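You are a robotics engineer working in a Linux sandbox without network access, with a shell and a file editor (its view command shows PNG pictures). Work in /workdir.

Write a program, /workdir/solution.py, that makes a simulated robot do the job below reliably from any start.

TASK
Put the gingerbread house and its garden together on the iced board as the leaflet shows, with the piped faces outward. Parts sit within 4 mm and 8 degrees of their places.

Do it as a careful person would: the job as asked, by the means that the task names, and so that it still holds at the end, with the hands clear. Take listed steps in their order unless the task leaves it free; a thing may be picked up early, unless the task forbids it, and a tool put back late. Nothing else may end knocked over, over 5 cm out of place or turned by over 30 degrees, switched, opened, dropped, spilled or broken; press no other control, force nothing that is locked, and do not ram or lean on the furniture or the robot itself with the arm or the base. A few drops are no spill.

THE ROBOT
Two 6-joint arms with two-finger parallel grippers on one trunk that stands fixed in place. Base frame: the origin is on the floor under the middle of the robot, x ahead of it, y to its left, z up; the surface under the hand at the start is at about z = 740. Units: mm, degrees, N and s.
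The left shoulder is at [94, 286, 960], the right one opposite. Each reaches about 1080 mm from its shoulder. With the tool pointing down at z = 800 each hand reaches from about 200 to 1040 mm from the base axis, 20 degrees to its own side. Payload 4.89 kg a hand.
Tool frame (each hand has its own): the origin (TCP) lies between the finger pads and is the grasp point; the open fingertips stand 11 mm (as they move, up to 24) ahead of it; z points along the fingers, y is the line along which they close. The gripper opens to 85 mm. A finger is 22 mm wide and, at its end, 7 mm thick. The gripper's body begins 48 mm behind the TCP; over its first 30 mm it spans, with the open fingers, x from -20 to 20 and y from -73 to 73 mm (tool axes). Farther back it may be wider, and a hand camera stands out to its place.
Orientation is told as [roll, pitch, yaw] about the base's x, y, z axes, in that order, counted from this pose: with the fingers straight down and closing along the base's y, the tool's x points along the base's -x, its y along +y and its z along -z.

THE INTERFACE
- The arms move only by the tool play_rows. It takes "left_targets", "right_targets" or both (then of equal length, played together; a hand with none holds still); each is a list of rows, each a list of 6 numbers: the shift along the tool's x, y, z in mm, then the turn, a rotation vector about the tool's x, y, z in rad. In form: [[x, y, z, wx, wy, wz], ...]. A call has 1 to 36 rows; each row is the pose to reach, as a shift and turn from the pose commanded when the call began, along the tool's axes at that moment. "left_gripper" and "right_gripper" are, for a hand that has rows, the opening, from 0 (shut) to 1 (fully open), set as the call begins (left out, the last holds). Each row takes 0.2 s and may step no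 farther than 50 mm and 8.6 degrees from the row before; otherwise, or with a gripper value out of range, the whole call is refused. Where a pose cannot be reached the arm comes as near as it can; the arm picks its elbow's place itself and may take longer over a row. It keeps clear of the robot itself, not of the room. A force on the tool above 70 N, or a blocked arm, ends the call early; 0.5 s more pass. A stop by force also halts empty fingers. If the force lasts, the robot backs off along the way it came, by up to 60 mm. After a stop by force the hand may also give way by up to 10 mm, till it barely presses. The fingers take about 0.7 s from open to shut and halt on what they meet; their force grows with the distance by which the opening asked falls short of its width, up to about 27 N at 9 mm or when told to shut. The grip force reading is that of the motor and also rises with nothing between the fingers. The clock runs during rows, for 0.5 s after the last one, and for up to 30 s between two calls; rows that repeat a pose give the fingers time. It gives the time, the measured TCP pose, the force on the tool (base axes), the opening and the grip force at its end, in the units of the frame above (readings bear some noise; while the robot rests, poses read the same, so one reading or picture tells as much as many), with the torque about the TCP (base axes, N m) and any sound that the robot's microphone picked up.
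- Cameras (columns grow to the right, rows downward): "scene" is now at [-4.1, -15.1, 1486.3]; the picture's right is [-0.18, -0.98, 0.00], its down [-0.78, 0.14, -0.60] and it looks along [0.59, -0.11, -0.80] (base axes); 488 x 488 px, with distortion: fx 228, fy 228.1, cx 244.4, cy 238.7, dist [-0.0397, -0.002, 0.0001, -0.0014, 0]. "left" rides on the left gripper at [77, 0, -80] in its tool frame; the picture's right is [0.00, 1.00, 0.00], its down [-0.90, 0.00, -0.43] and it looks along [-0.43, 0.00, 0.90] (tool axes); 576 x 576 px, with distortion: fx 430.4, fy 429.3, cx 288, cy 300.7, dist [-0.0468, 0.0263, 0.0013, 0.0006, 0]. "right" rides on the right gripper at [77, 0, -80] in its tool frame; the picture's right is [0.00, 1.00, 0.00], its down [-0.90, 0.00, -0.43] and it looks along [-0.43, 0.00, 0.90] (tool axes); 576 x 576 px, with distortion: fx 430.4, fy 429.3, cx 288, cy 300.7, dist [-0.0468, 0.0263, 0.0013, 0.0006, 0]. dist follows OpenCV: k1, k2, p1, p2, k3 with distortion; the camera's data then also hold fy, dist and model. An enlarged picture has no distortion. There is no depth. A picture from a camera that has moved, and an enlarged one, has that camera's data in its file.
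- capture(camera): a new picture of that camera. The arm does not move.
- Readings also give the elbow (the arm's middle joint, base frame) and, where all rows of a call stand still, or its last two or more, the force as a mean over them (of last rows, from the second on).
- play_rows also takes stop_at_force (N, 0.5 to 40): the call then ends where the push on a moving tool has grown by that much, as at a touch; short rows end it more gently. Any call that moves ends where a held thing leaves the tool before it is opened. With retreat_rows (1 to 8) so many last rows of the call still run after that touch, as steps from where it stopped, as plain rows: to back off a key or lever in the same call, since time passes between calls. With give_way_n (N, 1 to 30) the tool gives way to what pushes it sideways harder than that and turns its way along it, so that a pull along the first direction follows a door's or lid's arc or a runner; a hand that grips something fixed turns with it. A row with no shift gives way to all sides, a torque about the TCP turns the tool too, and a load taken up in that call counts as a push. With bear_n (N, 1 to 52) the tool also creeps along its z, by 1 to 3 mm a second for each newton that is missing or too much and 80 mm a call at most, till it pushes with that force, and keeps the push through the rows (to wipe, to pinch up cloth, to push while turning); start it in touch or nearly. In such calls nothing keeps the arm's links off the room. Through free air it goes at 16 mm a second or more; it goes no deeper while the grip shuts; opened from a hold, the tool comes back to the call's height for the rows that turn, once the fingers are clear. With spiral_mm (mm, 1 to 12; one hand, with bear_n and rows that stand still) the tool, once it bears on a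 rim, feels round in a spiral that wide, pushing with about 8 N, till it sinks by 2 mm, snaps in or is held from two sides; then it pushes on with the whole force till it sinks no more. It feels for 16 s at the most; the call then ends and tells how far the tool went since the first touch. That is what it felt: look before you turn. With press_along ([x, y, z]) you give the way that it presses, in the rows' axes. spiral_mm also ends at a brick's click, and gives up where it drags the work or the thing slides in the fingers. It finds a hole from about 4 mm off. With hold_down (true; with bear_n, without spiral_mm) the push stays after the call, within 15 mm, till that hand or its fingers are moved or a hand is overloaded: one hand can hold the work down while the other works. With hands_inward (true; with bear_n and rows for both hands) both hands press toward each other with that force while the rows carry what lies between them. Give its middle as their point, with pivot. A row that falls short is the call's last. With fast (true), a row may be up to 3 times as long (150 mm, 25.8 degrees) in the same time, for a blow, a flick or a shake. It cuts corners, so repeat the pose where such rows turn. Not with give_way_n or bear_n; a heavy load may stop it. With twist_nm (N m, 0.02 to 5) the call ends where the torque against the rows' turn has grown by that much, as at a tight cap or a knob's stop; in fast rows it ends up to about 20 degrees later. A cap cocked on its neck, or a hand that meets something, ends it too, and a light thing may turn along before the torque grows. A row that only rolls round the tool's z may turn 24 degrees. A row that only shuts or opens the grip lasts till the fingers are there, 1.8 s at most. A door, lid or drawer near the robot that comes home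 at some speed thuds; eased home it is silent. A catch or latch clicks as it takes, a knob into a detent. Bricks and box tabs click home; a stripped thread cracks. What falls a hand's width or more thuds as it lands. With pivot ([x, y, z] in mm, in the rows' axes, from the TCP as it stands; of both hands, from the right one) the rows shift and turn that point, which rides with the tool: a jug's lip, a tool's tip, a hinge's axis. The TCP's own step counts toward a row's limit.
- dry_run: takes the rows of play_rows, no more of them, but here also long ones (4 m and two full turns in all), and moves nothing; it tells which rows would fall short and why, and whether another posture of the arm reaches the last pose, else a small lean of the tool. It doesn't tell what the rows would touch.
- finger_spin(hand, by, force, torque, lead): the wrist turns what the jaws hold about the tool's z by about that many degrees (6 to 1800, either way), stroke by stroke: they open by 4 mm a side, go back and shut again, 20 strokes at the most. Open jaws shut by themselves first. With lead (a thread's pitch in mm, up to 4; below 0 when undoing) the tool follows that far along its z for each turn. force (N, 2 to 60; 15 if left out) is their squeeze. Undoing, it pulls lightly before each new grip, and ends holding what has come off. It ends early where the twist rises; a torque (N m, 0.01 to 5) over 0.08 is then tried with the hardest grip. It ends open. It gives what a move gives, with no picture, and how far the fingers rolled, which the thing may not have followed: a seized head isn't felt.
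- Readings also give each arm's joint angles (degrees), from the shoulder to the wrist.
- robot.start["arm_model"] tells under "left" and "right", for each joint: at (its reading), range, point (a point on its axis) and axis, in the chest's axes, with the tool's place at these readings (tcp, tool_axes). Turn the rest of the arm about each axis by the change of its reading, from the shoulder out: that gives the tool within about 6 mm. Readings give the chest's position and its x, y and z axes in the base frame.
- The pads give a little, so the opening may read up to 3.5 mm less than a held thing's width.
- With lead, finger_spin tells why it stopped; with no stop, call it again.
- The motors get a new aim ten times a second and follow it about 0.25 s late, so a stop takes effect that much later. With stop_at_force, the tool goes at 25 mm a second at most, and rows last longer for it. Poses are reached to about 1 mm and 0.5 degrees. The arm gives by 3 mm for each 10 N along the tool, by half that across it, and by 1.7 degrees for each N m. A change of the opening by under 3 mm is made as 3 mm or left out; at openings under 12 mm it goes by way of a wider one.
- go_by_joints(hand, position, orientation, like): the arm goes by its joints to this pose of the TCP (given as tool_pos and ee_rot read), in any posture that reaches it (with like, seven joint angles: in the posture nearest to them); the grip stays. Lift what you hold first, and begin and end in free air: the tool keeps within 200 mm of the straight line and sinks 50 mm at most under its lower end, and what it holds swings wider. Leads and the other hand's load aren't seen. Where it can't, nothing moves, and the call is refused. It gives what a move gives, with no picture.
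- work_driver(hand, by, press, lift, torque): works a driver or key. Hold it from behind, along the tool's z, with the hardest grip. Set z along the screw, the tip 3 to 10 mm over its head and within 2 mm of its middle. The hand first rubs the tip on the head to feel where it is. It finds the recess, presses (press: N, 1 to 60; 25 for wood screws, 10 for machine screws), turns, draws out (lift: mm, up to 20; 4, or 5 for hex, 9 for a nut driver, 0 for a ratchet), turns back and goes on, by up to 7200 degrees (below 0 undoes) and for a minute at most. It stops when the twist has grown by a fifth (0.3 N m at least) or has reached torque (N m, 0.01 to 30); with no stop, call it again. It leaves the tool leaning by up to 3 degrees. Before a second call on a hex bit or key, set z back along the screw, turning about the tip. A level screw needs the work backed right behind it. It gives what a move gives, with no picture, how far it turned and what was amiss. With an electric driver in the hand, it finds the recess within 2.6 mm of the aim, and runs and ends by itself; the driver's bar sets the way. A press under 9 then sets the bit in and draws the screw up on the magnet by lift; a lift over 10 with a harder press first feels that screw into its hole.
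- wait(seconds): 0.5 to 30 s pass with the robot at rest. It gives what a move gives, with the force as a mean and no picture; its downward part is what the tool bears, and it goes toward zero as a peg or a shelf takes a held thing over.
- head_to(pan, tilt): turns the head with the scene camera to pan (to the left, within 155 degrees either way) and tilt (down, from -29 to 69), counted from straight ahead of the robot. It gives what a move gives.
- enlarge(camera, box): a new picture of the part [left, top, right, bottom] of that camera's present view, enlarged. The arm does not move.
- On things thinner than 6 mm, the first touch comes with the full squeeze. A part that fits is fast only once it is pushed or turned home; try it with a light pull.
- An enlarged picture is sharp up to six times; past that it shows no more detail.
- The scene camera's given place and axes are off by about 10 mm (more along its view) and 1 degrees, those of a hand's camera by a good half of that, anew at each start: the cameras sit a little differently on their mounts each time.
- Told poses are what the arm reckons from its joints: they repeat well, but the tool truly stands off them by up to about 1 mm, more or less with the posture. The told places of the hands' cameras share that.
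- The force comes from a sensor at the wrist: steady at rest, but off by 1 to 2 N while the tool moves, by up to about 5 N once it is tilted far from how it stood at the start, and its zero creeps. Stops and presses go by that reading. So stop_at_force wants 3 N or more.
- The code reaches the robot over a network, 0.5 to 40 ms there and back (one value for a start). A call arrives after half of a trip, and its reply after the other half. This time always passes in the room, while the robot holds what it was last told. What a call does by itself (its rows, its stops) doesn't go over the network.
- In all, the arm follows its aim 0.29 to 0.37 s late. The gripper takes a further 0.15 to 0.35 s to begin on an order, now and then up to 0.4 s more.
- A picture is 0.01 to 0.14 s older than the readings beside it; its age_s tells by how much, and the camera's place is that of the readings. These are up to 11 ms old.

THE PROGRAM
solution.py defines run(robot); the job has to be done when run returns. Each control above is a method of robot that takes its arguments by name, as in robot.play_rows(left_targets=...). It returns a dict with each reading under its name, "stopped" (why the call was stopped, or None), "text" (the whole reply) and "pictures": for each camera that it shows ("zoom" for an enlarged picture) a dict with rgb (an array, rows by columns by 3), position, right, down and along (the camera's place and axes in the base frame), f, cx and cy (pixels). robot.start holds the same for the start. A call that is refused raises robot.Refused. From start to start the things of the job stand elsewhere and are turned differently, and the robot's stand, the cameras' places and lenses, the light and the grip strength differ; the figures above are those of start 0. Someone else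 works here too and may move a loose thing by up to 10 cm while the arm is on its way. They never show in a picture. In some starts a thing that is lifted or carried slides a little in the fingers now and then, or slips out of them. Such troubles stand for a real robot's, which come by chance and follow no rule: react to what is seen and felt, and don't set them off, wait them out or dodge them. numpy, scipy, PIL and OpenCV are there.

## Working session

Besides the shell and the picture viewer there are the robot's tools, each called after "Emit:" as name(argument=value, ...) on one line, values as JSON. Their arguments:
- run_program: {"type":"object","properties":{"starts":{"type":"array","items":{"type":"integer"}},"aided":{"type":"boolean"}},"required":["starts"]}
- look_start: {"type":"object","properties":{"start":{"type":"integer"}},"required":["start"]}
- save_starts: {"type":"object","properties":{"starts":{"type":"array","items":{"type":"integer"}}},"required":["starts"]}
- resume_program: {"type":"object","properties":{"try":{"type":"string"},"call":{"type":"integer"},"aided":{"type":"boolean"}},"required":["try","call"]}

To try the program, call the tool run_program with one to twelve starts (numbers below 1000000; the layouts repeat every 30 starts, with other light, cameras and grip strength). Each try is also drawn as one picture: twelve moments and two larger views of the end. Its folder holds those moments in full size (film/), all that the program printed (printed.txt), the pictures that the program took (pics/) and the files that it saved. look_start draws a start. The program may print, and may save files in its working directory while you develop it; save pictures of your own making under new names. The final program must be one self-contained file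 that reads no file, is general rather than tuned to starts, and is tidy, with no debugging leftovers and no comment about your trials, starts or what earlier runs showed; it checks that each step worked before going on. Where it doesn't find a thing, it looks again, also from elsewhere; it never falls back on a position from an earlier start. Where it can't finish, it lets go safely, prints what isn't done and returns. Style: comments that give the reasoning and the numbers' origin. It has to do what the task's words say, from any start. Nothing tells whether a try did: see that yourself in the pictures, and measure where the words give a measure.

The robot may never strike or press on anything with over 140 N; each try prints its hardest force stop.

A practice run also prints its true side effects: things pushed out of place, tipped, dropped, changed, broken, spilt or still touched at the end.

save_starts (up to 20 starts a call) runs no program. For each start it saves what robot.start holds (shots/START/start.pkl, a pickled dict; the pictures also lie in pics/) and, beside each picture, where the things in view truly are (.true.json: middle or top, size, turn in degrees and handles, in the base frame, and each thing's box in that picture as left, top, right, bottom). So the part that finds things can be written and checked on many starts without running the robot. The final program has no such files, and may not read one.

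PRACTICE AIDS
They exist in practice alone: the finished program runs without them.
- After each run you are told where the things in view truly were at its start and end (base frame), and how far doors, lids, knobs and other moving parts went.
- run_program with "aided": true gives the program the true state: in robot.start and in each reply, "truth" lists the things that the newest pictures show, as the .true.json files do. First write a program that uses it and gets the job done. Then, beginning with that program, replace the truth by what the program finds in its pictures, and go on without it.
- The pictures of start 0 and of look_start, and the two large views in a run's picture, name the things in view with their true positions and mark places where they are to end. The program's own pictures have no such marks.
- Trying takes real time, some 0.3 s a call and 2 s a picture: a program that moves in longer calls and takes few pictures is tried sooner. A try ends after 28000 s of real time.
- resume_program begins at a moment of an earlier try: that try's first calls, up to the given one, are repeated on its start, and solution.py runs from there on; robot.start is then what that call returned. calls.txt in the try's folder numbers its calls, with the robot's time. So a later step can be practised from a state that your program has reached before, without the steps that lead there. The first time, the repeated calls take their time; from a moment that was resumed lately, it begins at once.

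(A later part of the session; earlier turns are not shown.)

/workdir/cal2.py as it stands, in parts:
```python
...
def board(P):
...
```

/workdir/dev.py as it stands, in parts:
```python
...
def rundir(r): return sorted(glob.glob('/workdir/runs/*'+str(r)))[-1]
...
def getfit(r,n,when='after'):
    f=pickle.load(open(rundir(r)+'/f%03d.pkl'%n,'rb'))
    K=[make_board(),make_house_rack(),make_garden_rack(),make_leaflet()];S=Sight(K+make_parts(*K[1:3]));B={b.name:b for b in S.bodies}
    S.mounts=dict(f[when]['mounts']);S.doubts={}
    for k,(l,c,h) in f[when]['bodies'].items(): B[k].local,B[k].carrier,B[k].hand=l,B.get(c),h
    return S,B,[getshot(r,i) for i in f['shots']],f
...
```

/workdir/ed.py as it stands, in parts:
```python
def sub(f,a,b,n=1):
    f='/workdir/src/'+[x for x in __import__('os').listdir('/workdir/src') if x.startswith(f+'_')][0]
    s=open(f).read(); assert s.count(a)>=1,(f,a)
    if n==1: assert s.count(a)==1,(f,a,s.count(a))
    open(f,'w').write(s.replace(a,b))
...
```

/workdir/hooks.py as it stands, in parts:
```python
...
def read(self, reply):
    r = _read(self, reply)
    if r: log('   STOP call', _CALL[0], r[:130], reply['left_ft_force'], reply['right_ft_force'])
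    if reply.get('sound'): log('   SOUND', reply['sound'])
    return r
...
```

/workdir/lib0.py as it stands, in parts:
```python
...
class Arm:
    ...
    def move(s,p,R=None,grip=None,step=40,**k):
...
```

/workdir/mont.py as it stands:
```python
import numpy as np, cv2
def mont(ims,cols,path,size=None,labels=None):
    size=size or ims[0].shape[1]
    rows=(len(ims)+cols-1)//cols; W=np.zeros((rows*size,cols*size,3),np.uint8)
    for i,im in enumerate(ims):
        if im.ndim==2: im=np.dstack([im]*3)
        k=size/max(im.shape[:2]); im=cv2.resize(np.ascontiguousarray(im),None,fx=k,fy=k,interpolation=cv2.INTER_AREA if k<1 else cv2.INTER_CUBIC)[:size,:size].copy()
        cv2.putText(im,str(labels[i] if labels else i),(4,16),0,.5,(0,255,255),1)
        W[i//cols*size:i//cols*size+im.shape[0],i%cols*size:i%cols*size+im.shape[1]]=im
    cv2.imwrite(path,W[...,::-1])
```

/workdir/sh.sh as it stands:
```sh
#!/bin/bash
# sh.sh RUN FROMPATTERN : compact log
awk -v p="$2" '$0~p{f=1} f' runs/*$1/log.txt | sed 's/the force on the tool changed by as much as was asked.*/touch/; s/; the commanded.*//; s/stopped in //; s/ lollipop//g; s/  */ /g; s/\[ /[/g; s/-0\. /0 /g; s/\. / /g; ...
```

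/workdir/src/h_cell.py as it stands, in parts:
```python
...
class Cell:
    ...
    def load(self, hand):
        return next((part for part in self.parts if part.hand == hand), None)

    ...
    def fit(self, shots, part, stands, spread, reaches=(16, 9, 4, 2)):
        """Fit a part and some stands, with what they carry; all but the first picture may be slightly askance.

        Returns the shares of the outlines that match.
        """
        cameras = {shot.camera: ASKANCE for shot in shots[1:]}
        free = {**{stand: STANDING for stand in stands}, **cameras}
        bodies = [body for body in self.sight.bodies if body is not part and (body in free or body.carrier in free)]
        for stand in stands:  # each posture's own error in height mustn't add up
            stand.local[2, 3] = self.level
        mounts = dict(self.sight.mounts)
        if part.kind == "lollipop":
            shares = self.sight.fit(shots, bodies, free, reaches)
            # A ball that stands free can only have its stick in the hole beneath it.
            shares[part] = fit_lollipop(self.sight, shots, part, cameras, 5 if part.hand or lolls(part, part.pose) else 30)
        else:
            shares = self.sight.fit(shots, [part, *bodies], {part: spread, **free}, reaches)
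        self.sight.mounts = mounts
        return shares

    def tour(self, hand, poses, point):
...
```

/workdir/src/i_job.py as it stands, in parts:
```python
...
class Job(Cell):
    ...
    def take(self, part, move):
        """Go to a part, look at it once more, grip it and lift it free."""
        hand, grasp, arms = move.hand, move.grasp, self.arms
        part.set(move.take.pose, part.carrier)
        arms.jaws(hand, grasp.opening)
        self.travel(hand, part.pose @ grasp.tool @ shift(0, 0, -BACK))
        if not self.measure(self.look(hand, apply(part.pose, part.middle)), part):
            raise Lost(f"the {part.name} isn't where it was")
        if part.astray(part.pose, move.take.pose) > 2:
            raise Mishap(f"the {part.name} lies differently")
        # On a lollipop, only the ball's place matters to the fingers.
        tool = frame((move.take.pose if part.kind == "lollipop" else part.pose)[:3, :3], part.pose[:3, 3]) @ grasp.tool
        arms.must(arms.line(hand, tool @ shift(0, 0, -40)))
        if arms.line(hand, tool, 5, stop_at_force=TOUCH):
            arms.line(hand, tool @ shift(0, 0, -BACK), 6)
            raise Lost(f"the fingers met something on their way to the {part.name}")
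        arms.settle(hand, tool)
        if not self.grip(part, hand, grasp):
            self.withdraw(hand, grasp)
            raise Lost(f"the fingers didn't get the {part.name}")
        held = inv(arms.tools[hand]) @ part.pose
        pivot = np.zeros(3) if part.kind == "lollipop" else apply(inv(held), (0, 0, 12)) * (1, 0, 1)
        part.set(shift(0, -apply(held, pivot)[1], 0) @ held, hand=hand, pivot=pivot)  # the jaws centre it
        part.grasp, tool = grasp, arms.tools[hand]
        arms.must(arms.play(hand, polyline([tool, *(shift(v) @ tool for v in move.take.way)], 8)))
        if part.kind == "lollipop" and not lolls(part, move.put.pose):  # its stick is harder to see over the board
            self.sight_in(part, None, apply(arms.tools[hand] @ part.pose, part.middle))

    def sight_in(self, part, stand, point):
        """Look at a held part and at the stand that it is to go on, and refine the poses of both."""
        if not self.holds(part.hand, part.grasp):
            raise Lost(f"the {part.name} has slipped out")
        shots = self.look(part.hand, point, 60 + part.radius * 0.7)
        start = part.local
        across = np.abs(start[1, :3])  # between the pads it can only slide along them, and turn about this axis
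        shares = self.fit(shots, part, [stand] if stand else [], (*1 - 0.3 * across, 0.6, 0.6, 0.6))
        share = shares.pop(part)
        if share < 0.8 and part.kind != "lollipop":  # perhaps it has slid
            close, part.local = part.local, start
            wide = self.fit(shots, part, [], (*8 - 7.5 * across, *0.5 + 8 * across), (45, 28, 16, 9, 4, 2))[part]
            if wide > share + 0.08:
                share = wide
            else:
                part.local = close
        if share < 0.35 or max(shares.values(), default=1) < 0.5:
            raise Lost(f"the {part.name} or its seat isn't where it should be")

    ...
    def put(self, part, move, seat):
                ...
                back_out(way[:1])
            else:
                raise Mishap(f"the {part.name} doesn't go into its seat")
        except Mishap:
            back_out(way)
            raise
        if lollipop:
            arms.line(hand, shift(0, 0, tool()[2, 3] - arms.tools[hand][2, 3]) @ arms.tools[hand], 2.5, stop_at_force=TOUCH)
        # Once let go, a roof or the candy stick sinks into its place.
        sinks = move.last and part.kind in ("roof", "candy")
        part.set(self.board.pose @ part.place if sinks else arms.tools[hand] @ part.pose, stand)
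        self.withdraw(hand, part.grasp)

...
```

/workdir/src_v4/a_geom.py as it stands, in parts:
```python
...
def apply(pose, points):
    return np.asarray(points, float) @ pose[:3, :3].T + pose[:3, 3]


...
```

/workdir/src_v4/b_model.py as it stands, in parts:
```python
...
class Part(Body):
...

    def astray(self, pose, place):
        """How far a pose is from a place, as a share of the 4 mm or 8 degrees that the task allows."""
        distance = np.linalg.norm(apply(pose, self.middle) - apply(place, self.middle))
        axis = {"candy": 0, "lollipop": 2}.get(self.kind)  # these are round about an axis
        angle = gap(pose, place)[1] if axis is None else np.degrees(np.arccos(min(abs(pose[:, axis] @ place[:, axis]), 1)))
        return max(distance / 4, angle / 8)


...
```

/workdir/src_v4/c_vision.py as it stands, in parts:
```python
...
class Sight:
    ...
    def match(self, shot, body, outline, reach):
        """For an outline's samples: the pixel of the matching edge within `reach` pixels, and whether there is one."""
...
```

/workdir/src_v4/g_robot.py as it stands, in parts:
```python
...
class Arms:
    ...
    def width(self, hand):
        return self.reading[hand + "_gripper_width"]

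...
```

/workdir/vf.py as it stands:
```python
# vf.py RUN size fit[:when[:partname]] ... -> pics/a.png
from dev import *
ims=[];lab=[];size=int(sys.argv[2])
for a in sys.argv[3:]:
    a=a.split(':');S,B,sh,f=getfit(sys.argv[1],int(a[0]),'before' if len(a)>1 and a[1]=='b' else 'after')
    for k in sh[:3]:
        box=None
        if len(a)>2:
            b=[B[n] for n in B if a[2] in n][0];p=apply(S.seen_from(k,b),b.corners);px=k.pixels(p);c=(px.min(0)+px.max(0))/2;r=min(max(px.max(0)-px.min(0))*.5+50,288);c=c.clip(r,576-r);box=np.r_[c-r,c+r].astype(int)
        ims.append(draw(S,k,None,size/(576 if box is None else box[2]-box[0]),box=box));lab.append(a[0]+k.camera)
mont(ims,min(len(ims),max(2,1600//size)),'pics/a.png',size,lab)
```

View /workdir/pics/a.png

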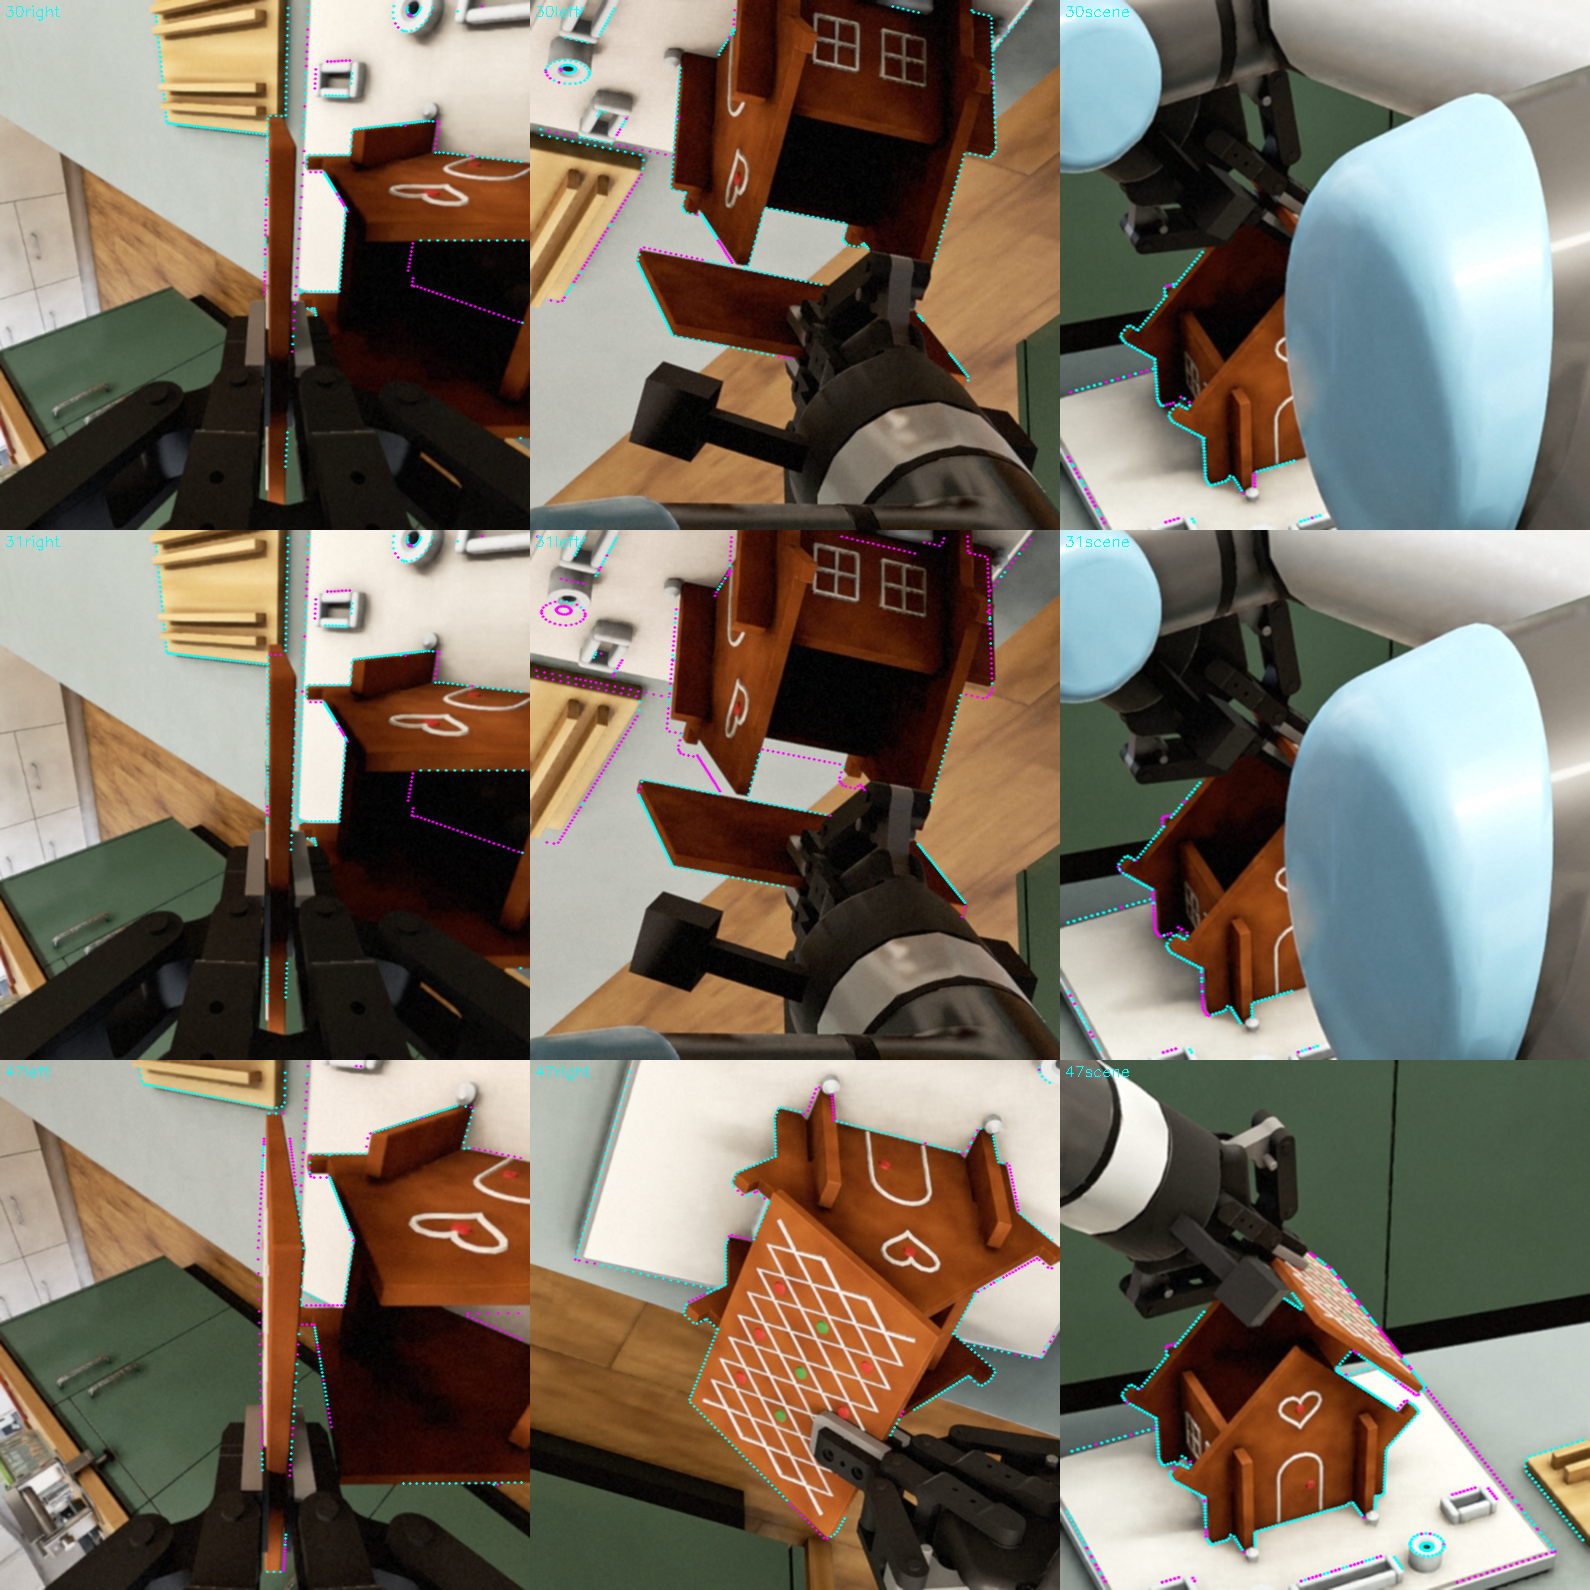

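```bash
cd /workdir && export OMP_NUM_THREADS=1 OPENBLAS_NUM_THREADS=1 && cat > t.py <<'EOF'
from dev import *
import re
for r in ['033_start4','033_start21','033_start9']:
    log=open(rundir(r)+'/log.txt').read().split('\n')
    w=None;want=False
    for l in log:
        m=re.match(r'\s+width ([\d.]+) force ([\d.]+)',l)
        if m: w=m.groups();want=True
        m=re.match(r'\s+fit (\d+) \[[^]]*\] (\w+ ?\w*) \[',l)
        if m and want:
            want=False;name=m.group(2).strip()
            if 'lolli' in name or 'candy' in name or name in('board','garden rack','house rack'): continue
            out=[]
            for th in (7,6.6,6.2,5.8,5.4,5.0):
                S,B,sh,f=getfit(r,int(m.group(1)));p=B[name]
                p.edges=p.edges.copy();p.edges[:,0,1]*=th/7
                p.planes=p.planes.copy();k=np.abs(p.planes[...,1])>.99;p.planes[k,3]*=th/7
                out.append(S.fit(sh[:1],[p],{p:(1,1,1,.6,.6,.6)},(6,3,2))[p])
            print(r[-7:],name,w,np.round(out,2))
EOF
python3 t.py
```

```text
_start4 right wall ('6.0', '25.6') [0.83 0.84 0.86 0.86 0.86 0.84]
_start4 left wall ('6.8', '7.2') [0.99 0.99 0.9  0.83 0.74 0.71]
_start4 door gable ('5.6', '26.2') [0.55 0.56 0.78 0.77 0.78 0.6 ]
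_start4 window gable ('6.8', '7.6') [0.97 0.97 0.97 0.87 0.66 0.61]
_start4 right roof ('5.6', '24.9') [0.64 0.7  0.95 0.99 1.   1.  ]
_start4 right roof ('5.6', '29.0') [0.46 0.52 0.64 0.6  0.69 0.85]
_start4 left roof ('5.6', '25.4') [0.62 0.83 0.84 0.92 0.86 0.78]
_start4 tall tree ('6.4', '27.2') [0.73 0.62 0.62 0.55 0.39 0.29]
_start4 short tree ('6.8', '7.7') [0.85 0.76 0.76 0.45 0.41 0.39]
_start4 fence ('6.4', '25.6') [0.52 0.85 0.94 0.94 0.94 0.94]
start21 right wall ('6.7', '7.8') [0.98 0.96 0.91 0.52 0.43 0.3 ]
start21 left wall ('6.7', '6.4') [0.99 0.98 0.9  0.66 0.43 0.37]
start21 door gable ('6.7', '5.8') [0.86 0.85 0.81 0.48 0.36 0.34]
start21 window gable ('5.2', '4.2') [0.4  0.37 0.4  0.4  0.4  0.4 ]
start21 right roof ('6.7', '8.1') [0.9  0.95 0.86 0.78 0.47 0.41]
start21 left roof ('6.7', '7.0') [1.   1.   1.   0.99 0.99 0.99]
start21 tall tree ('6.7', '8.3') [0.99 0.96 0.87 0.56 0.41 0.59]
start21 short tree ('6.7', '6.8') [0.85 0.91 0.9  0.78 0.67 0.55]
start21 fence ('5.2', '28.1') [0.69 0.79 0.5  0.69 0.73 0.75]
start21 fence ('4.9', '31.5') [0.38 0.35 0.39 0.34 0.83 0.9 ]
_start9 right wall ('6.8', '7.8') [0.74 0.87 0.87 0.66 0.49 0.38]
_start9 left wall ('6.8', '6.7') [0.88 0.88 0.91 0.54 0.48 0.49]
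_start9 door gable ('6.8', '6.4') [0.95 0.99 0.91 0.53 0.39 0.54]
_start9 window gable ('6.8', '5.9') [0.84 0.81 0.78 0.43 0.43 0.41]
_start9 right roof ('6.8', '8.1') [1.   1.   0.98 0.78 0.4  0.27]
_start9 right roof ('6.8', '6.4') [0.82 0.83 0.8  0.57 0.48 0.39]
_start9 left roof ('6.0', '29.9') [0.62 0.63 0.88 0.88 0.65 0.42]
_start9 tall tree ('6.8', '6.0') [0.98 0.82 0.76 0.64 0.29 0.27]
_start9 short tree ('6.0', '29.5') [0.65 0.8  0.86 0.88 0.85 0.54]
_start9 fence ('6.8', '8.4') [0.91 0.83 0.76 0.69 0.54 0.42]
_start9 fence ('6.8', '7.1') [0.93 0.9  0.9  0.71 0.71 0.47]
_start9 fence ('6.8', '7.6') [0.64 0.77 0.77 0.66 0.4  0.48]
```

```bash
cd /workdir && ./sh.sh 033_start21 "take call.*fence" 170 | head -40; echo ======; ./sh.sh 033_start9 "take call.*fence" 170 | head -70
```

```text
take call 421 fence ('left', 'spare', 'tilt 0/0')
 f58 s165 fence [-0.2 0.7 0 0.5 0.1 0.1] 0.75; garden rack [-0.7 -0.2 -0.1 0 0 0 ] 0.93;
 jaws 4.4 -> 5.2, 28.3 N
put call 434 fence ('left', 'spare', 'tilt 0/0')
 f59 s168 fence [0.6 0.4 1.3 -0.2 -0.1 -0.5] 0.67; garden rack [0.5 0.3 -0.2 0 0 0.1] 0.81;
 f60 s168 fence [0.7 0.5 1.6 -0.1 -0.2 -0.2] 0.69;
 f61 s171 fence [0 -0.3 0.2 -0.4 -0.1 -0.3] 0.67; garden rack [-0.3 -0.2 -0.1 0 0 -0.1] 0.84;
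 f62 s171 fence [1.1 -0.5 -2 -0.4 -0.5 -0.2] 0.67;
 f63 s174 fence [-0.1 -1.2 -0.7 -0.5 -0.1 0 ] 0.75; garden rack [0.4 -1.8 0.1 0 0 -0.1] 0.81;
 f64 s174 fence [1.2 -0.5 -2.7 -0.1 -0.3 0.2] 0.76;
check call 454 fence ('left', 'spare', 'tilt 0/0')
 f65 s177 fence [-0.3 -1.5 -0.1 -3.3 0.1 0.5] 0.70; garden rack [-0.1 1.2 -0.1 0 0 0 ] 0.84;
plan call 457 fence 
 cost 12.1 moves 1
take call 460 fence ('right', 'last', 'tilt 37/37')
 f66 s180 fence [0.3 0.4 -0.1 0.5 0 0.6] 0.71; garden rack [0.3 0.6 0 0 0 0 ] 0.92;
 jaws 4.4 -> 5.5, 5.1 N
 jaws 3.4 -> 4.9, 32.7 N
put call 476 fence ('right', 'last', 'tilt 37/37')
 f67 s183 fence [-0.8 1.2 -1.4 0.2 0.4 0.6] 0.46; board [-0.1 1.4 0.7 0 0 0 ] 0.74;
 f68 s183 fence [-1.5 0.1 -1.1 0 3.2 0 ] 0.56;
 f69 s186 fence [-0.8 0.9 -0.9 0 0.1 0.4] 0.64; board [-0.1 0 0.3 0 0 0 ] 0.70;
 f70 s186 fence [0 0.4 0.1 0.1 0 0 ] 0.69;
 f71 s189 fence [0.1 0.1 -0.2 -0.1 -0.1 0 ] 0.80; board [-0.4 0 0.4 0 0 0 ] 0.68;
check call 496 fence ('right', 'last', 'tilt 37/37')
 f72 s192 fence [-0.3 0.3 -0.1 -1.5 0 -0.1] 0.44; board [1 -0.1 0.1 0 0 0.1] 0.71;
 f73 s195 fence [2 1.4 -0.2 0.6 0 0.9] 0.41; board [0.3 -0.1 -0.1 0 0 -0.1] 0.81;
MISHAP call 506 the fence isn't where it was let go
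search call 506 fence 
 f78 s198 fence [-0.9 0.1 -3.4 -3.5 -0.5 -0.9] 0.97;
 f79 s198 fence [0.6 0.9 -0.4 -0.9 -0.4 -0.5] 0.96;
 f80 s198 fence [3 0.6 -3.2 -12.2 -0.1 0.7] 0.44;
 f81 s198 fence [3.2 1.3 -3.1 -14.3 0 0 ] 0.40;
 red [852.5 357.7 750.7] -34.8; yellow [999 285.1 750.6] -31.3;
plan call 521 red 
 cost 21.1 moves 2
 plan took 12s
take call 522 red ('left', 'spare', 'tilt 12/12')
 f83 s204 red [0 0 -0.2 0.3 2.7 0 ] 0.92;
 jaws 20.4 -> 22.0, 4.7 N
======
take call 476 fence ('left', 'last', 'tilt 30/30')
 f69 s183 fence [0.1 0.3 0 -0.1 0 -0.1] 0.82; garden rack [0.2 0.1 0.1 0 0 0.1] 0.93;
 jaws 4.4 -> 6.8, 8.0 N
put call 489 fence ('left', 'last', 'tilt 30/30')
 f70 s186 fence [-0.1 0.1 -0.1 -0.8 0.1 -0.1] 0.66; board [-0.2 0.4 0.1 0 0 -0.1] 0.78;
 f71 s186 fence [0.8 0.1 0.4 -0.2 -0.2 0 ] 0.67;
 f72 s189 fence [0.3 -0.3 0.1 -0.7 -0.1 0.2] 0.77; board [0.3 0.1 0.1 0 0 -0.1] 0.74;
 f73 s189 fence [1.6 -0.2 1 -0.5 -1.4 0 ] 0.73;
 f74 s192 fence [0.2 0 0.1 0 0 0.2] 0.82; board [0.5 0 0.1 0 0 0 ] 0.79;
check call 511 fence ('left', 'last', 'tilt 30/30')
 f75 s195 fence [-1 -0.1 -0.2 -4.2 0 -0.1] 0.61; board [0 -0.7 0.1 0 0 0.1] 0.76;
 f76 s198 fence [-0.3 0.2 -0.4 -1.6 0 0.5] 0.55; board [-0.6 0.1 0 0 0 0 ] 0.76;
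 => off [0.2 0.5 3.7 2.1 -0.3 0.7] 0.91
plan call 523 fence 
 cost 18.7 moves 1
take call 523 fence ('left', 'last', 'tilt 29/30')
 f77 s201 fence [1.7 0.2 0 0.3 0 -0.2] 0.82; board [0.4 0 0.6 0 0 0.1] 0.83;
 jaws 4.4 -> 6.8, 6.9 N
put call 537 fence ('left', 'last', 'tilt 29/30')
 f78 s204 fence [-1.3 -0.3 -0.8 0.4 0.1 0.3] 0.78; board [0 -0.4 0.8 0 0 0 ] 0.85;
 f79 s204 fence [-2.2 -0.7 -3 -0.1 0.5 0.3] 0.92;
 f80 s207 fence [0 0.1 -1 0.1 -0.2 0 ] 0.76; board [-0.6 0.3 0.5 0 0 0 ] 0.82;
 f81 s207 fence [2 0 -0.9 0 -5.9 0 ] 0.89;
MISHAP call 548 the fence has slid in the fingers
plan call 550 fence 
 cost 17.2 moves 2
 plan took 11s
put call 550 fence ('left', 'spare', 'tilt 35/35')
 f82 s210 fence [0.1 -0.3 0.2 -0.1 0.1 -0.4] 0.83; garden rack [0.2 0.1 -0.3 0 0 0.1] 0.87;
 f83 s213 fence [-0.1 0.1 0 -0.1 0.2 -0.1] 0.80; garden rack [0 0 -0.2 0 0 0 ] 0.79;
 STOP call 565 row 8 (left hand): touch
 f84 s216 fence [0 0 -0.2 0 0.1 0.1] 0.67; garden rack [-0.1 -0.1 -0.2 0 0 0.1] 0.82;
 f85 s216 fence [-1.1 0.1 -0.5 0 2.8 0.1] 0.59;
 f86 s219 fence [-0.1 0 0.1 0 0.2 0 ] 0.81; garden rack [-0.1 0.3 -0.3 0 0 0 ] 0.83;
 STOP call 576 row 8 (left hand): touch
feel_in call 576 left
 None
 f87 s222 fence [-0.6 0.2 1.5 0 0.2 0.2] 0.66; garden rack [0.6 0.6 -0.4 0 0 0 ] 0.80;
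 f88 s222 fence [-0.2 0.2 2.2 0 -0.1 0.1] 0.65;
 put took 88s
check call 582 fence ('left', 'spare', 'tilt 35/35')
 f89 s225 fence [0 0.5 0.3 0.7 0 -0.2] 0.83; garden rack [-0.5 0.4 -0.2 0 0 0 ] 0.82;
plan call 585 fence 
 cost 10.8 moves 1
take call 588 fence ('right', 'last', 'tilt 30/30')
 f90 s228 fence [0.3 -0.1 0.6 -0.8 0 0.3] 0.86; garden rack [0.3 0.8 -0.2 0 0 0 ] 0.83;
 jaws 4.4 -> 6.8, 7.8 N
put call 603 fence ('right', 'last', 'tilt 30/30')
 f91 s231 fence [0.2 -0.5 1.8 0.1 0.1 -0.2] 0.82; board [0.8 -1.2 -0.3 0 0 0 ] 0.81;
 f92 s234 fence [0.8 -0.2 0.6 0.2 0 -0.1] 0.74; board [0.4 0.1 0 0 0 -0.1] 0.76;
 f93 s234 fence [-1.8 0 -1.5 0.3 -0.2 0 ] 0.77;
 f94 s237 fence [0.4 -0.1 -1.6 0.1 -0.5 0.1] 0.80; board [0.5 0 0.1 0 0 0 ] 0.83;
check call 623 fence ('right', 'last', 'tilt 30/30')
 f95 s240 fence [0.4 0.8 -0.1 -1.9 0 -0.3] 0.62; board [-0.4 0.1 -0.2 0 0 -0.2] 0.75;
 => off [0.7 0.5 2.9 2 -0.1 -0.2] 0.74
plan call 626 red 
 cost 4.4 moves 1
take call 628 red ('left', 'last', 'tilt 18/51')
 f97 s243 red [0 -0.1 0.1 -0.7 0.4 0 ] 0.95;
 jaws 20.4 -> 22.0, 2.6 N
 f99 s246 red [0 0.1 0.1 0 1.8 0 ] 0.80;
put call 645 red ('left', 'last', 'tilt 18/51')
 f101 s249 red [-0.1 0.1 -0.1 -0.4 0.5 0 ] 0.93;
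 f103 s252 red [0 0 -0.1 1.7 -0.8 0 ] 0.94;
 f105 s255 red [0 0.2 -0.1 0.5 1 0 ] 0.90;
check call 667 red ('left', 'last', 'tilt 18/51')
 f107 s258 red [0.1 0 0 0.7 -1.3 0 ] 0.92;
 => off [-0.2 0.5 -0.3 0 -0.5 -63 ] 0.12
plan call 670 yellow 
 cost 20.8 moves 2
```

```bash
cd /workdir && export OMP_NUM_THREADS=1 OPENBLAS_NUM_THREADS=1 && cat > te2.py <<'EOF'
# te2.py RUN partname fits... : estimate vs truth
from dev import *
NAME={'right wall':'gingerbread wall','left wall':'gingerbread wall','right roof':'gingerbread roof','left roof':'gingerbread roof','tall tree':'tall tree biscuit','short tree':'short tree biscuit','fence':'gingerbread fence'}
r,name=sys.argv[1:3]
for fn in map(int,sys.argv[3:]):
    S,B,sh,f=getfit(r,fn)
    p=B[name];k=sh[0]
    pose=(k.tools[p.hand]@p.pose if p.hand else p.pose)
    T=[]
    for n in f['shots']: T+=pickle.load(open(rundir(r)+'/s%03d.pkl'%n,'rb'))['truth'] or []
    c=apply(pose,p.middle)
    ts=[t for t in T if t['name']==NAME.get(name,name) and np.linalg.norm(np.array(t['centre'])-c)<60]
    print(fn,'est',c.round(1),'tilt %.1f'%np.degrees(np.arccos(pose[2,2])),'true',(ts[0]['centre'],ts[0].get('tilt'),ts[0].get('foot_top_z')) if ts else None, 'err in part',((c-ts[0]['centre'])@pose[:3,:3]).round(1) if ts else None,'board z %.1f'%B['board'].pose[2,3])
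EOF
python3 te2.py 033_start9 fence 69 70 72 74 75 76 77 78 79 80 81 82 83 84 86 87 89 90 91 92 94 95; python3 te2.py 033_start21 fence 66 67 68 69 71 72 73 78; python3 vf.py 033_start9 400 74:a:fence 75:a:fence 76:a:fence 95:a:fence
```

```text
69 est [833.  121.9 767.4] tilt 0.1 true ([833.0, 122.0, 768.0], 0, [750.0, 786.0]) err in part [-0.1 -0.  -0.6] board z 739.2
70 est [808.3 -87.  808.4] tilt 3.3 true ([808.0, -86.0, 809.0], 4, [791.0, 827.0]) err in part [ 0.   1.  -0.6] board z 739.4
72 est [808.1 -87.2 789.9] tilt 3.0 true ([808.0, -86.0, 790.0], 4, [772.0, 809.0]) err in part [ 0.3  1.2 -0.1] board z 739.4
74 est [807.8 -87.8 777.5] tilt 3.7 true ([808.0, -87.0, 778.0], 5, [760.0, 796.0]) err in part [ 0.5  0.6 -0.6] board z 739.4
75 est [808.9 -88.  777.3] tilt 0.5 true ([808.0, -87.0, 774.0], 0, [756.0, 792.0]) err in part [-0.5  1.2  3.3] board z 739.5
76 est [808.6 -87.7 777. ] tilt 2.1 true ([808.0, -87.0, 774.0], 0, [756.0, 792.0]) err in part [-0.3  0.9  3. ] board z 739.3
77 est [806.5 -88.5 777.6] tilt 2.4 true ([808.0, -87.0, 774.0], 0, [756.0, 792.0]) err in part [2.  1.1 3.5] board z 739.9
78 est [809.  -86.  807.1] tilt 4.5 true ([810.0, -86.0, 804.0], 3, [786.0, 823.0]) err in part [ 1.  -0.1  3.1] board z 740.1
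79 est [809.7 -85.7 804.7] tilt 3.9 true ([810.0, -86.0, 804.0], 3, [786.0, 823.0]) err in part [ 0.2 -0.4  0.8] board z 740.1
80 est [807.4 -86.  789.5] tilt 4.1 true ([808.0, -86.0, 790.0], 3, [772.0, 808.0]) err in part [ 0.5 -0.2 -0.5] board z 739.9
81 est [807.2 -86.  789.6] tilt 7.1 true ([808.0, -86.0, 790.0], 3, [772.0, 808.0]) err in part [ 0.7 -0.3 -0.5] board z 739.9
82 est [839.9 165.2 802. ] tilt 0.3 true ([841.0, 166.0, 802.0], 6, [781.0, 823.0]) err in part [ 0.9 -1.   0. ] board z 739.9
83 est [839.7 166.1 783.6] tilt 0.5 true ([840.0, 167.0, 784.0], 5, [763.0, 804.0]) err in part [ 0.9 -0.1 -0.5] board z 739.9
84 est [839.7 165.8 769.8] tilt 0.4 true ([840.0, 166.0, 770.0], 5, [750.0, 791.0]) err in part [ 0.2 -0.3 -0.2] board z 739.9
86 est [839.1 165.9 784.2] tilt 0.4 true ([840.0, 167.0, 785.0], 5, [764.0, 805.0]) err in part [ 1.2 -0.7 -0.8] board z 739.9
87 est [838.9 167.1 765. ] tilt 0.3 true ([839.0, 167.0, 768.0], 1, [750.0, 787.0]) err in part [-0.1 -0.1 -3. ] board z 739.9
89 est [838.8 166.6 765.5] tilt 0.7 true ([839.0, 167.0, 768.0], 0, [750.0, 786.0]) err in part [ 0.4 -0.2 -2.5] board z 739.9
90 est [838.1 166.7 766.1] tilt 0.4 true ([839.0, 167.0, 768.0], 0, [750.0, 786.0]) err in part [ 0.4 -0.8 -1.9] board z 739.9
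91 est [806.6 -85.8 810.6] tilt 4.1 true ([808.0, -87.0, 811.0], 5, [792.0, 829.0]) err in part [ 1.  -1.6 -0.3] board z 739.0
92 est [806.2 -85.4 791.1] tilt 4.3 true ([808.0, -86.0, 790.0], 5, [772.0, 809.0]) err in part [ 1.5 -1.   1.2] board z 739.3
94 est [806.  -85.8 776.3] tilt 4.0 true ([808.0, -87.0, 777.0], 4, [759.0, 795.0]) err in part [ 1.5 -1.8 -0.6] board z 739.4
95 est [806.7 -87.1 776. ] tilt 2.0 true ([808.0, -88.0, 774.0], 0, [756.0, 792.0]) err in part [ 0.9 -1.1  2. ] board z 739.1
66 est [700.2 170.5 768.1] tilt 3.4 true ([701.0, 170.0, 768.0], 0, [750.0, 786.0]) err in part [0.5 0.7 0.1] board z 739.1
67 est [897.2 -57.6 806.5] tilt 4.0 true ([899.0, -57.0, 806.0], 5, [787.0, 826.0]) err in part [-0.6  1.8  0.4] board z 740.0
68 est [898.3 -57.4 806.7] tilt 4.9 true ([899.0, -57.0, 806.0], 5, [787.0, 826.0]) err in part [-0.5  0.7  0.6] board z 740.0
69 est [896.7 -58.1 789.9] tilt 3.7 true ([898.0, -57.0, 791.0], 4, [772.0, 809.0]) err in part [-1.1  1.3 -1.2] board z 739.6
71 est [897.6 -57.4 777.4] tilt 3.6 true ([899.0, -56.0, 778.0], 4, [760.0, 796.0]) err in part [-1.4  1.3 -0.7] board z 739.7
72 est [896.9 -56.6 777. ] tilt 2.1 true ([898.0, -55.0, 774.0], 0, [756.0, 792.0]) err in part [-1.6  1.1  3. ] board z 739.4
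73 est [896.7 -54.1 776.7] tilt 4.1 true ([898.0, -55.0, 774.0], 0, [756.0, 792.0]) err in part [0.9 1.5 2.6] board z 739.2
78 est [895.6 -55.7 773.4] tilt 0.8 true ([898.0, -55.0, 774.0], 0, [756.0, 792.0]) err in part [-0.8  2.4 -0.6] board z 739.2
```

View /workdir/pics/a.png

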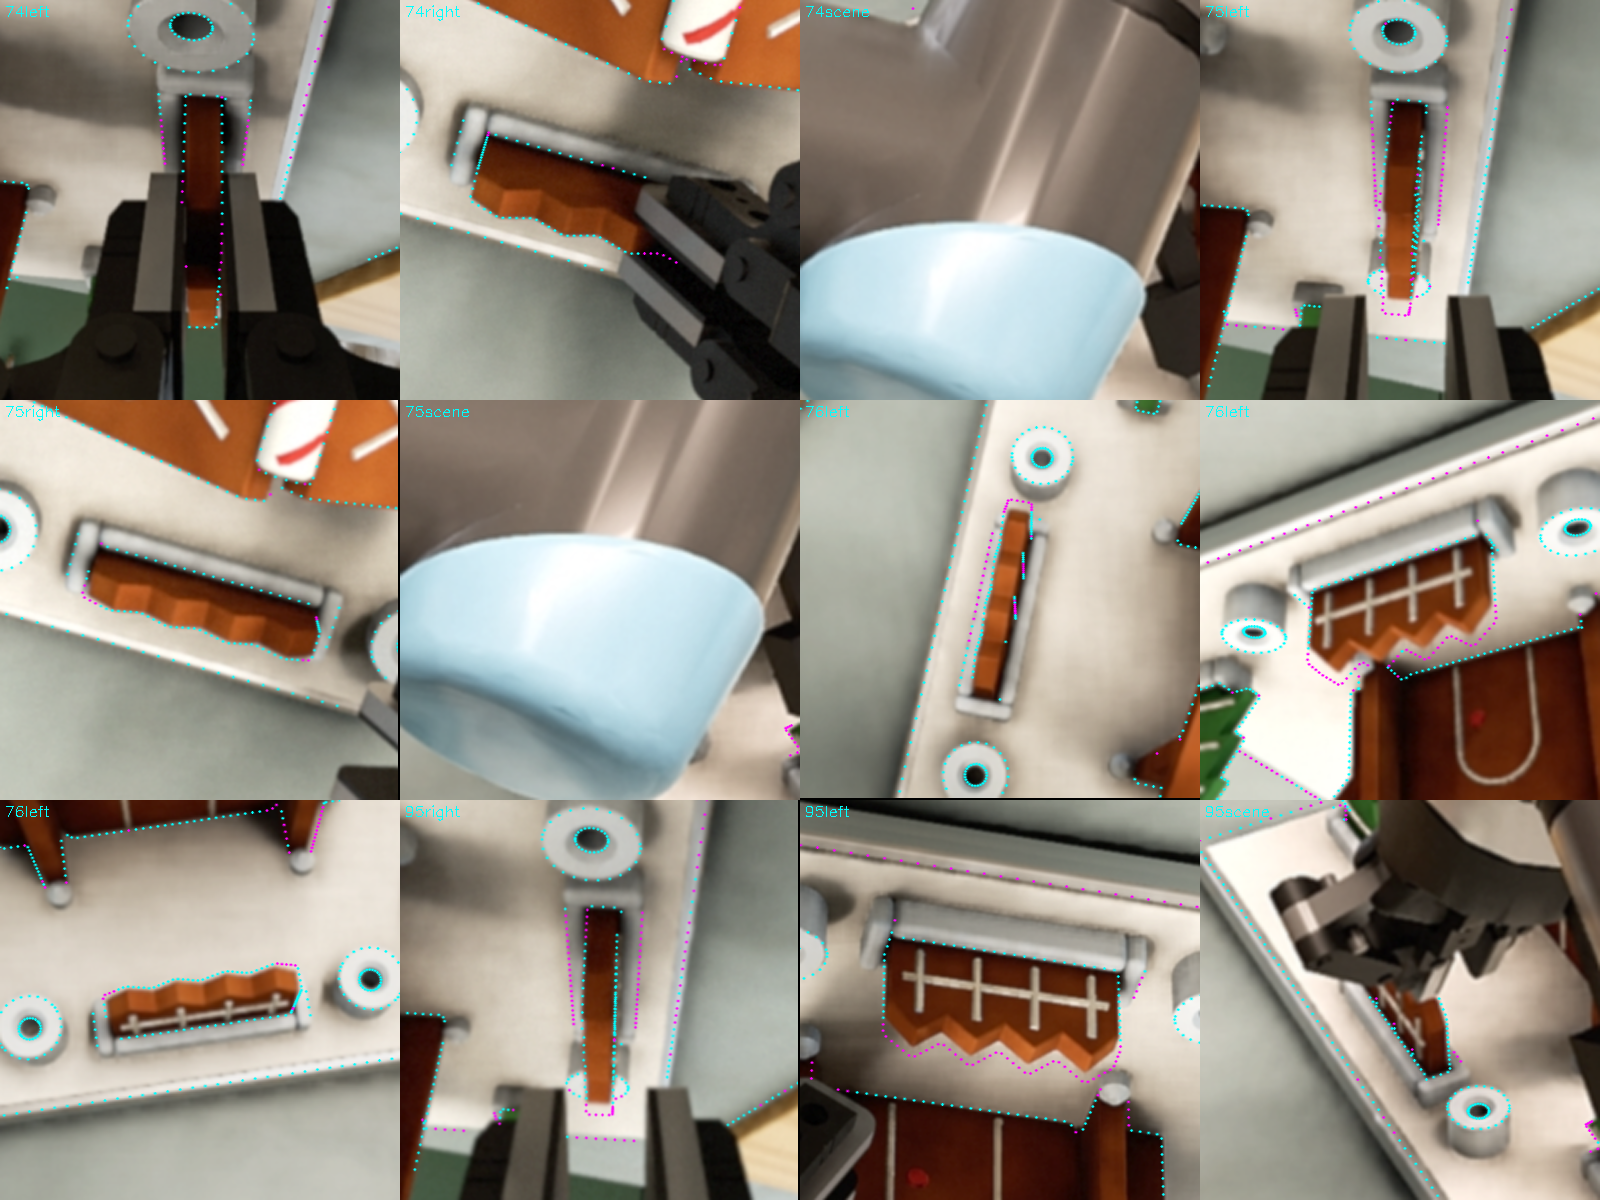

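```bash
cd /workdir && cat ed.py && cp -r src src_v5 && cat > t.py <<'EOF'
from ed import *
sub('b','''    def astray(self, pose, place):''','''    def thin(self, thickness):
        """A biscuit keeps the dent of a hard grip, and then shows thinner all over."""
        self.edges[:, 0, 1] = np.sign(self.edges[:, 0, 1].round(1)) * np.maximum(np.abs(self.edges[:, 0, 1]), 0).clip(0, thickness / 2)

    def astray(self, pose, place):''')
sub('b','''np.sign(self.edges[:, 0, 1].round(1)) * np.maximum(np.abs(self.edges[:, 0, 1]), 0).clip(0, thickness / 2)''','''self.edges[:, 0, 1].clip(-thickness / 2, thickness / 2)''')
sub('h','''        self.sight.mounts = mounts
        return shares
''','''        for shot in shots[1:]:  # what was learnt about a camera holds for its picture alone
            shot.told = self.sight.eye(shot) @ inv(mounts[shot.camera])
        self.sight.mounts = mounts
        return shares
''')
sub('i','''            wide = self.fit(shots, part, [], (*8 - 7.5 * across, *0.5 + 8 * across), (45, 28, 16, 9, 4, 2))[part]
''','''            wide = self.sight.fit(shots, [part], {part: (*8 - 7.5 * across, *0.5 + 8 * across)}, (45, 28, 16, 9, 4, 2))[part]
''')
sub('i','''        # Once let go, a roof or the candy stick sinks into its place.
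        sinks = move.last and part.kind in ("roof", "candy")
        part.set(self.board.pose @ part.place if sinks else arms.tools[hand] @ part.pose, stand)
''','''        part.set(self.board.pose @ part.place if move.last else seat.pose, stand)  # once let go, it sinks home
''')
sub('i','''        held = inv(arms.tools[hand]) @ part.pose
''','''        if grasp.width == 7:
            part.thin(arms.width(hand))
        held = inv(arms.tools[hand]) @ part.pose
''')
EOF
python3 t.py; ls runs | grep -E "^0(23|33|24|25)"; grep -c "" runs/023_start6/log.txt; sed -n 1,12p runs/023_start6/log.txt | cut -c1-160
```

```text
def sub(f,a,b,n=1):
    f='/workdir/src/'+[x for x in __import__('os').listdir('/workdir/src') if x.startswith(f+'_')][0]
    s=open(f).read(); assert s.count(a)>=1,(f,a)
    if n==1: assert s.count(a)==1,(f,a,s.count(a))
    open(f,'w').write(s.replace(a,b))
def cut(f,a,b,new):
    "replace from the start of a up to (not including) b"
    f='/workdir/src/'+[x for x in __import__('os').listdir('/workdir/src') if x.startswith(f+'_')][0]
    s=open(f).read(); assert s.count(a)==1,(a,s.count(a)); i=s.index(a); j=s.index(b,i) if b else len(s)
    open(f,'w').write(s[:i]+new+s[j:])
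023_start10
023_start11
023_start12
023_start13
023_start14
023_start15
023_start16
023_start17
023_start18
023_start20
023_start6
023_start9
024_start16
025_start11
025_start13
025_start14
025_start16
033_start1
033_start11
033_start12
033_start16
033_start17
033_start19
033_start2
033_start21
033_start3
033_start4
033_start5
033_start9
249
survey call 0
   fit 1 [0, 1, 2] board [-0.4  6.  -0.2  0.   0.   0.1] 0.62; house rack [-0.1 -0.1 -1.   0.   0.  -0.1] 0.94; garden rack [-0.9  0.4 -0.9  0.   0.   0. ] 0.84
   fit 2 [16] max 1.00
   fit 3 [17] max 0.98
   fit 4 [0, 1, 2] red lollipop [ 0.  -0.2  0.3 -2.1  0.7  0. ] 0.95; max 0.95
   fit 5 [0, 1, 2] yellow lollipop [-0.1 -0.1  0.1 -0.6 -1.1  0. ] 0.87; max 0.87
   mounts [-7.15 -2.84  4.95 -0.23  0.14 -0.41] [ 2.73  0.15 -8.76 -0.33 -0.17  0.15]
   board [ 772.4 -176.2  739.8] 85.5; house rack [ 820.8 -416.   739. ] 93.8; garden rack [816.1 146.9 739.1] 90.6; leaflet [496.6 -63.7 742.2] 78.7; red lollip
   survey took 236s
plan call 48 red lollipop 
   cost inf moves 0
plan call 48 red lollipop  
```

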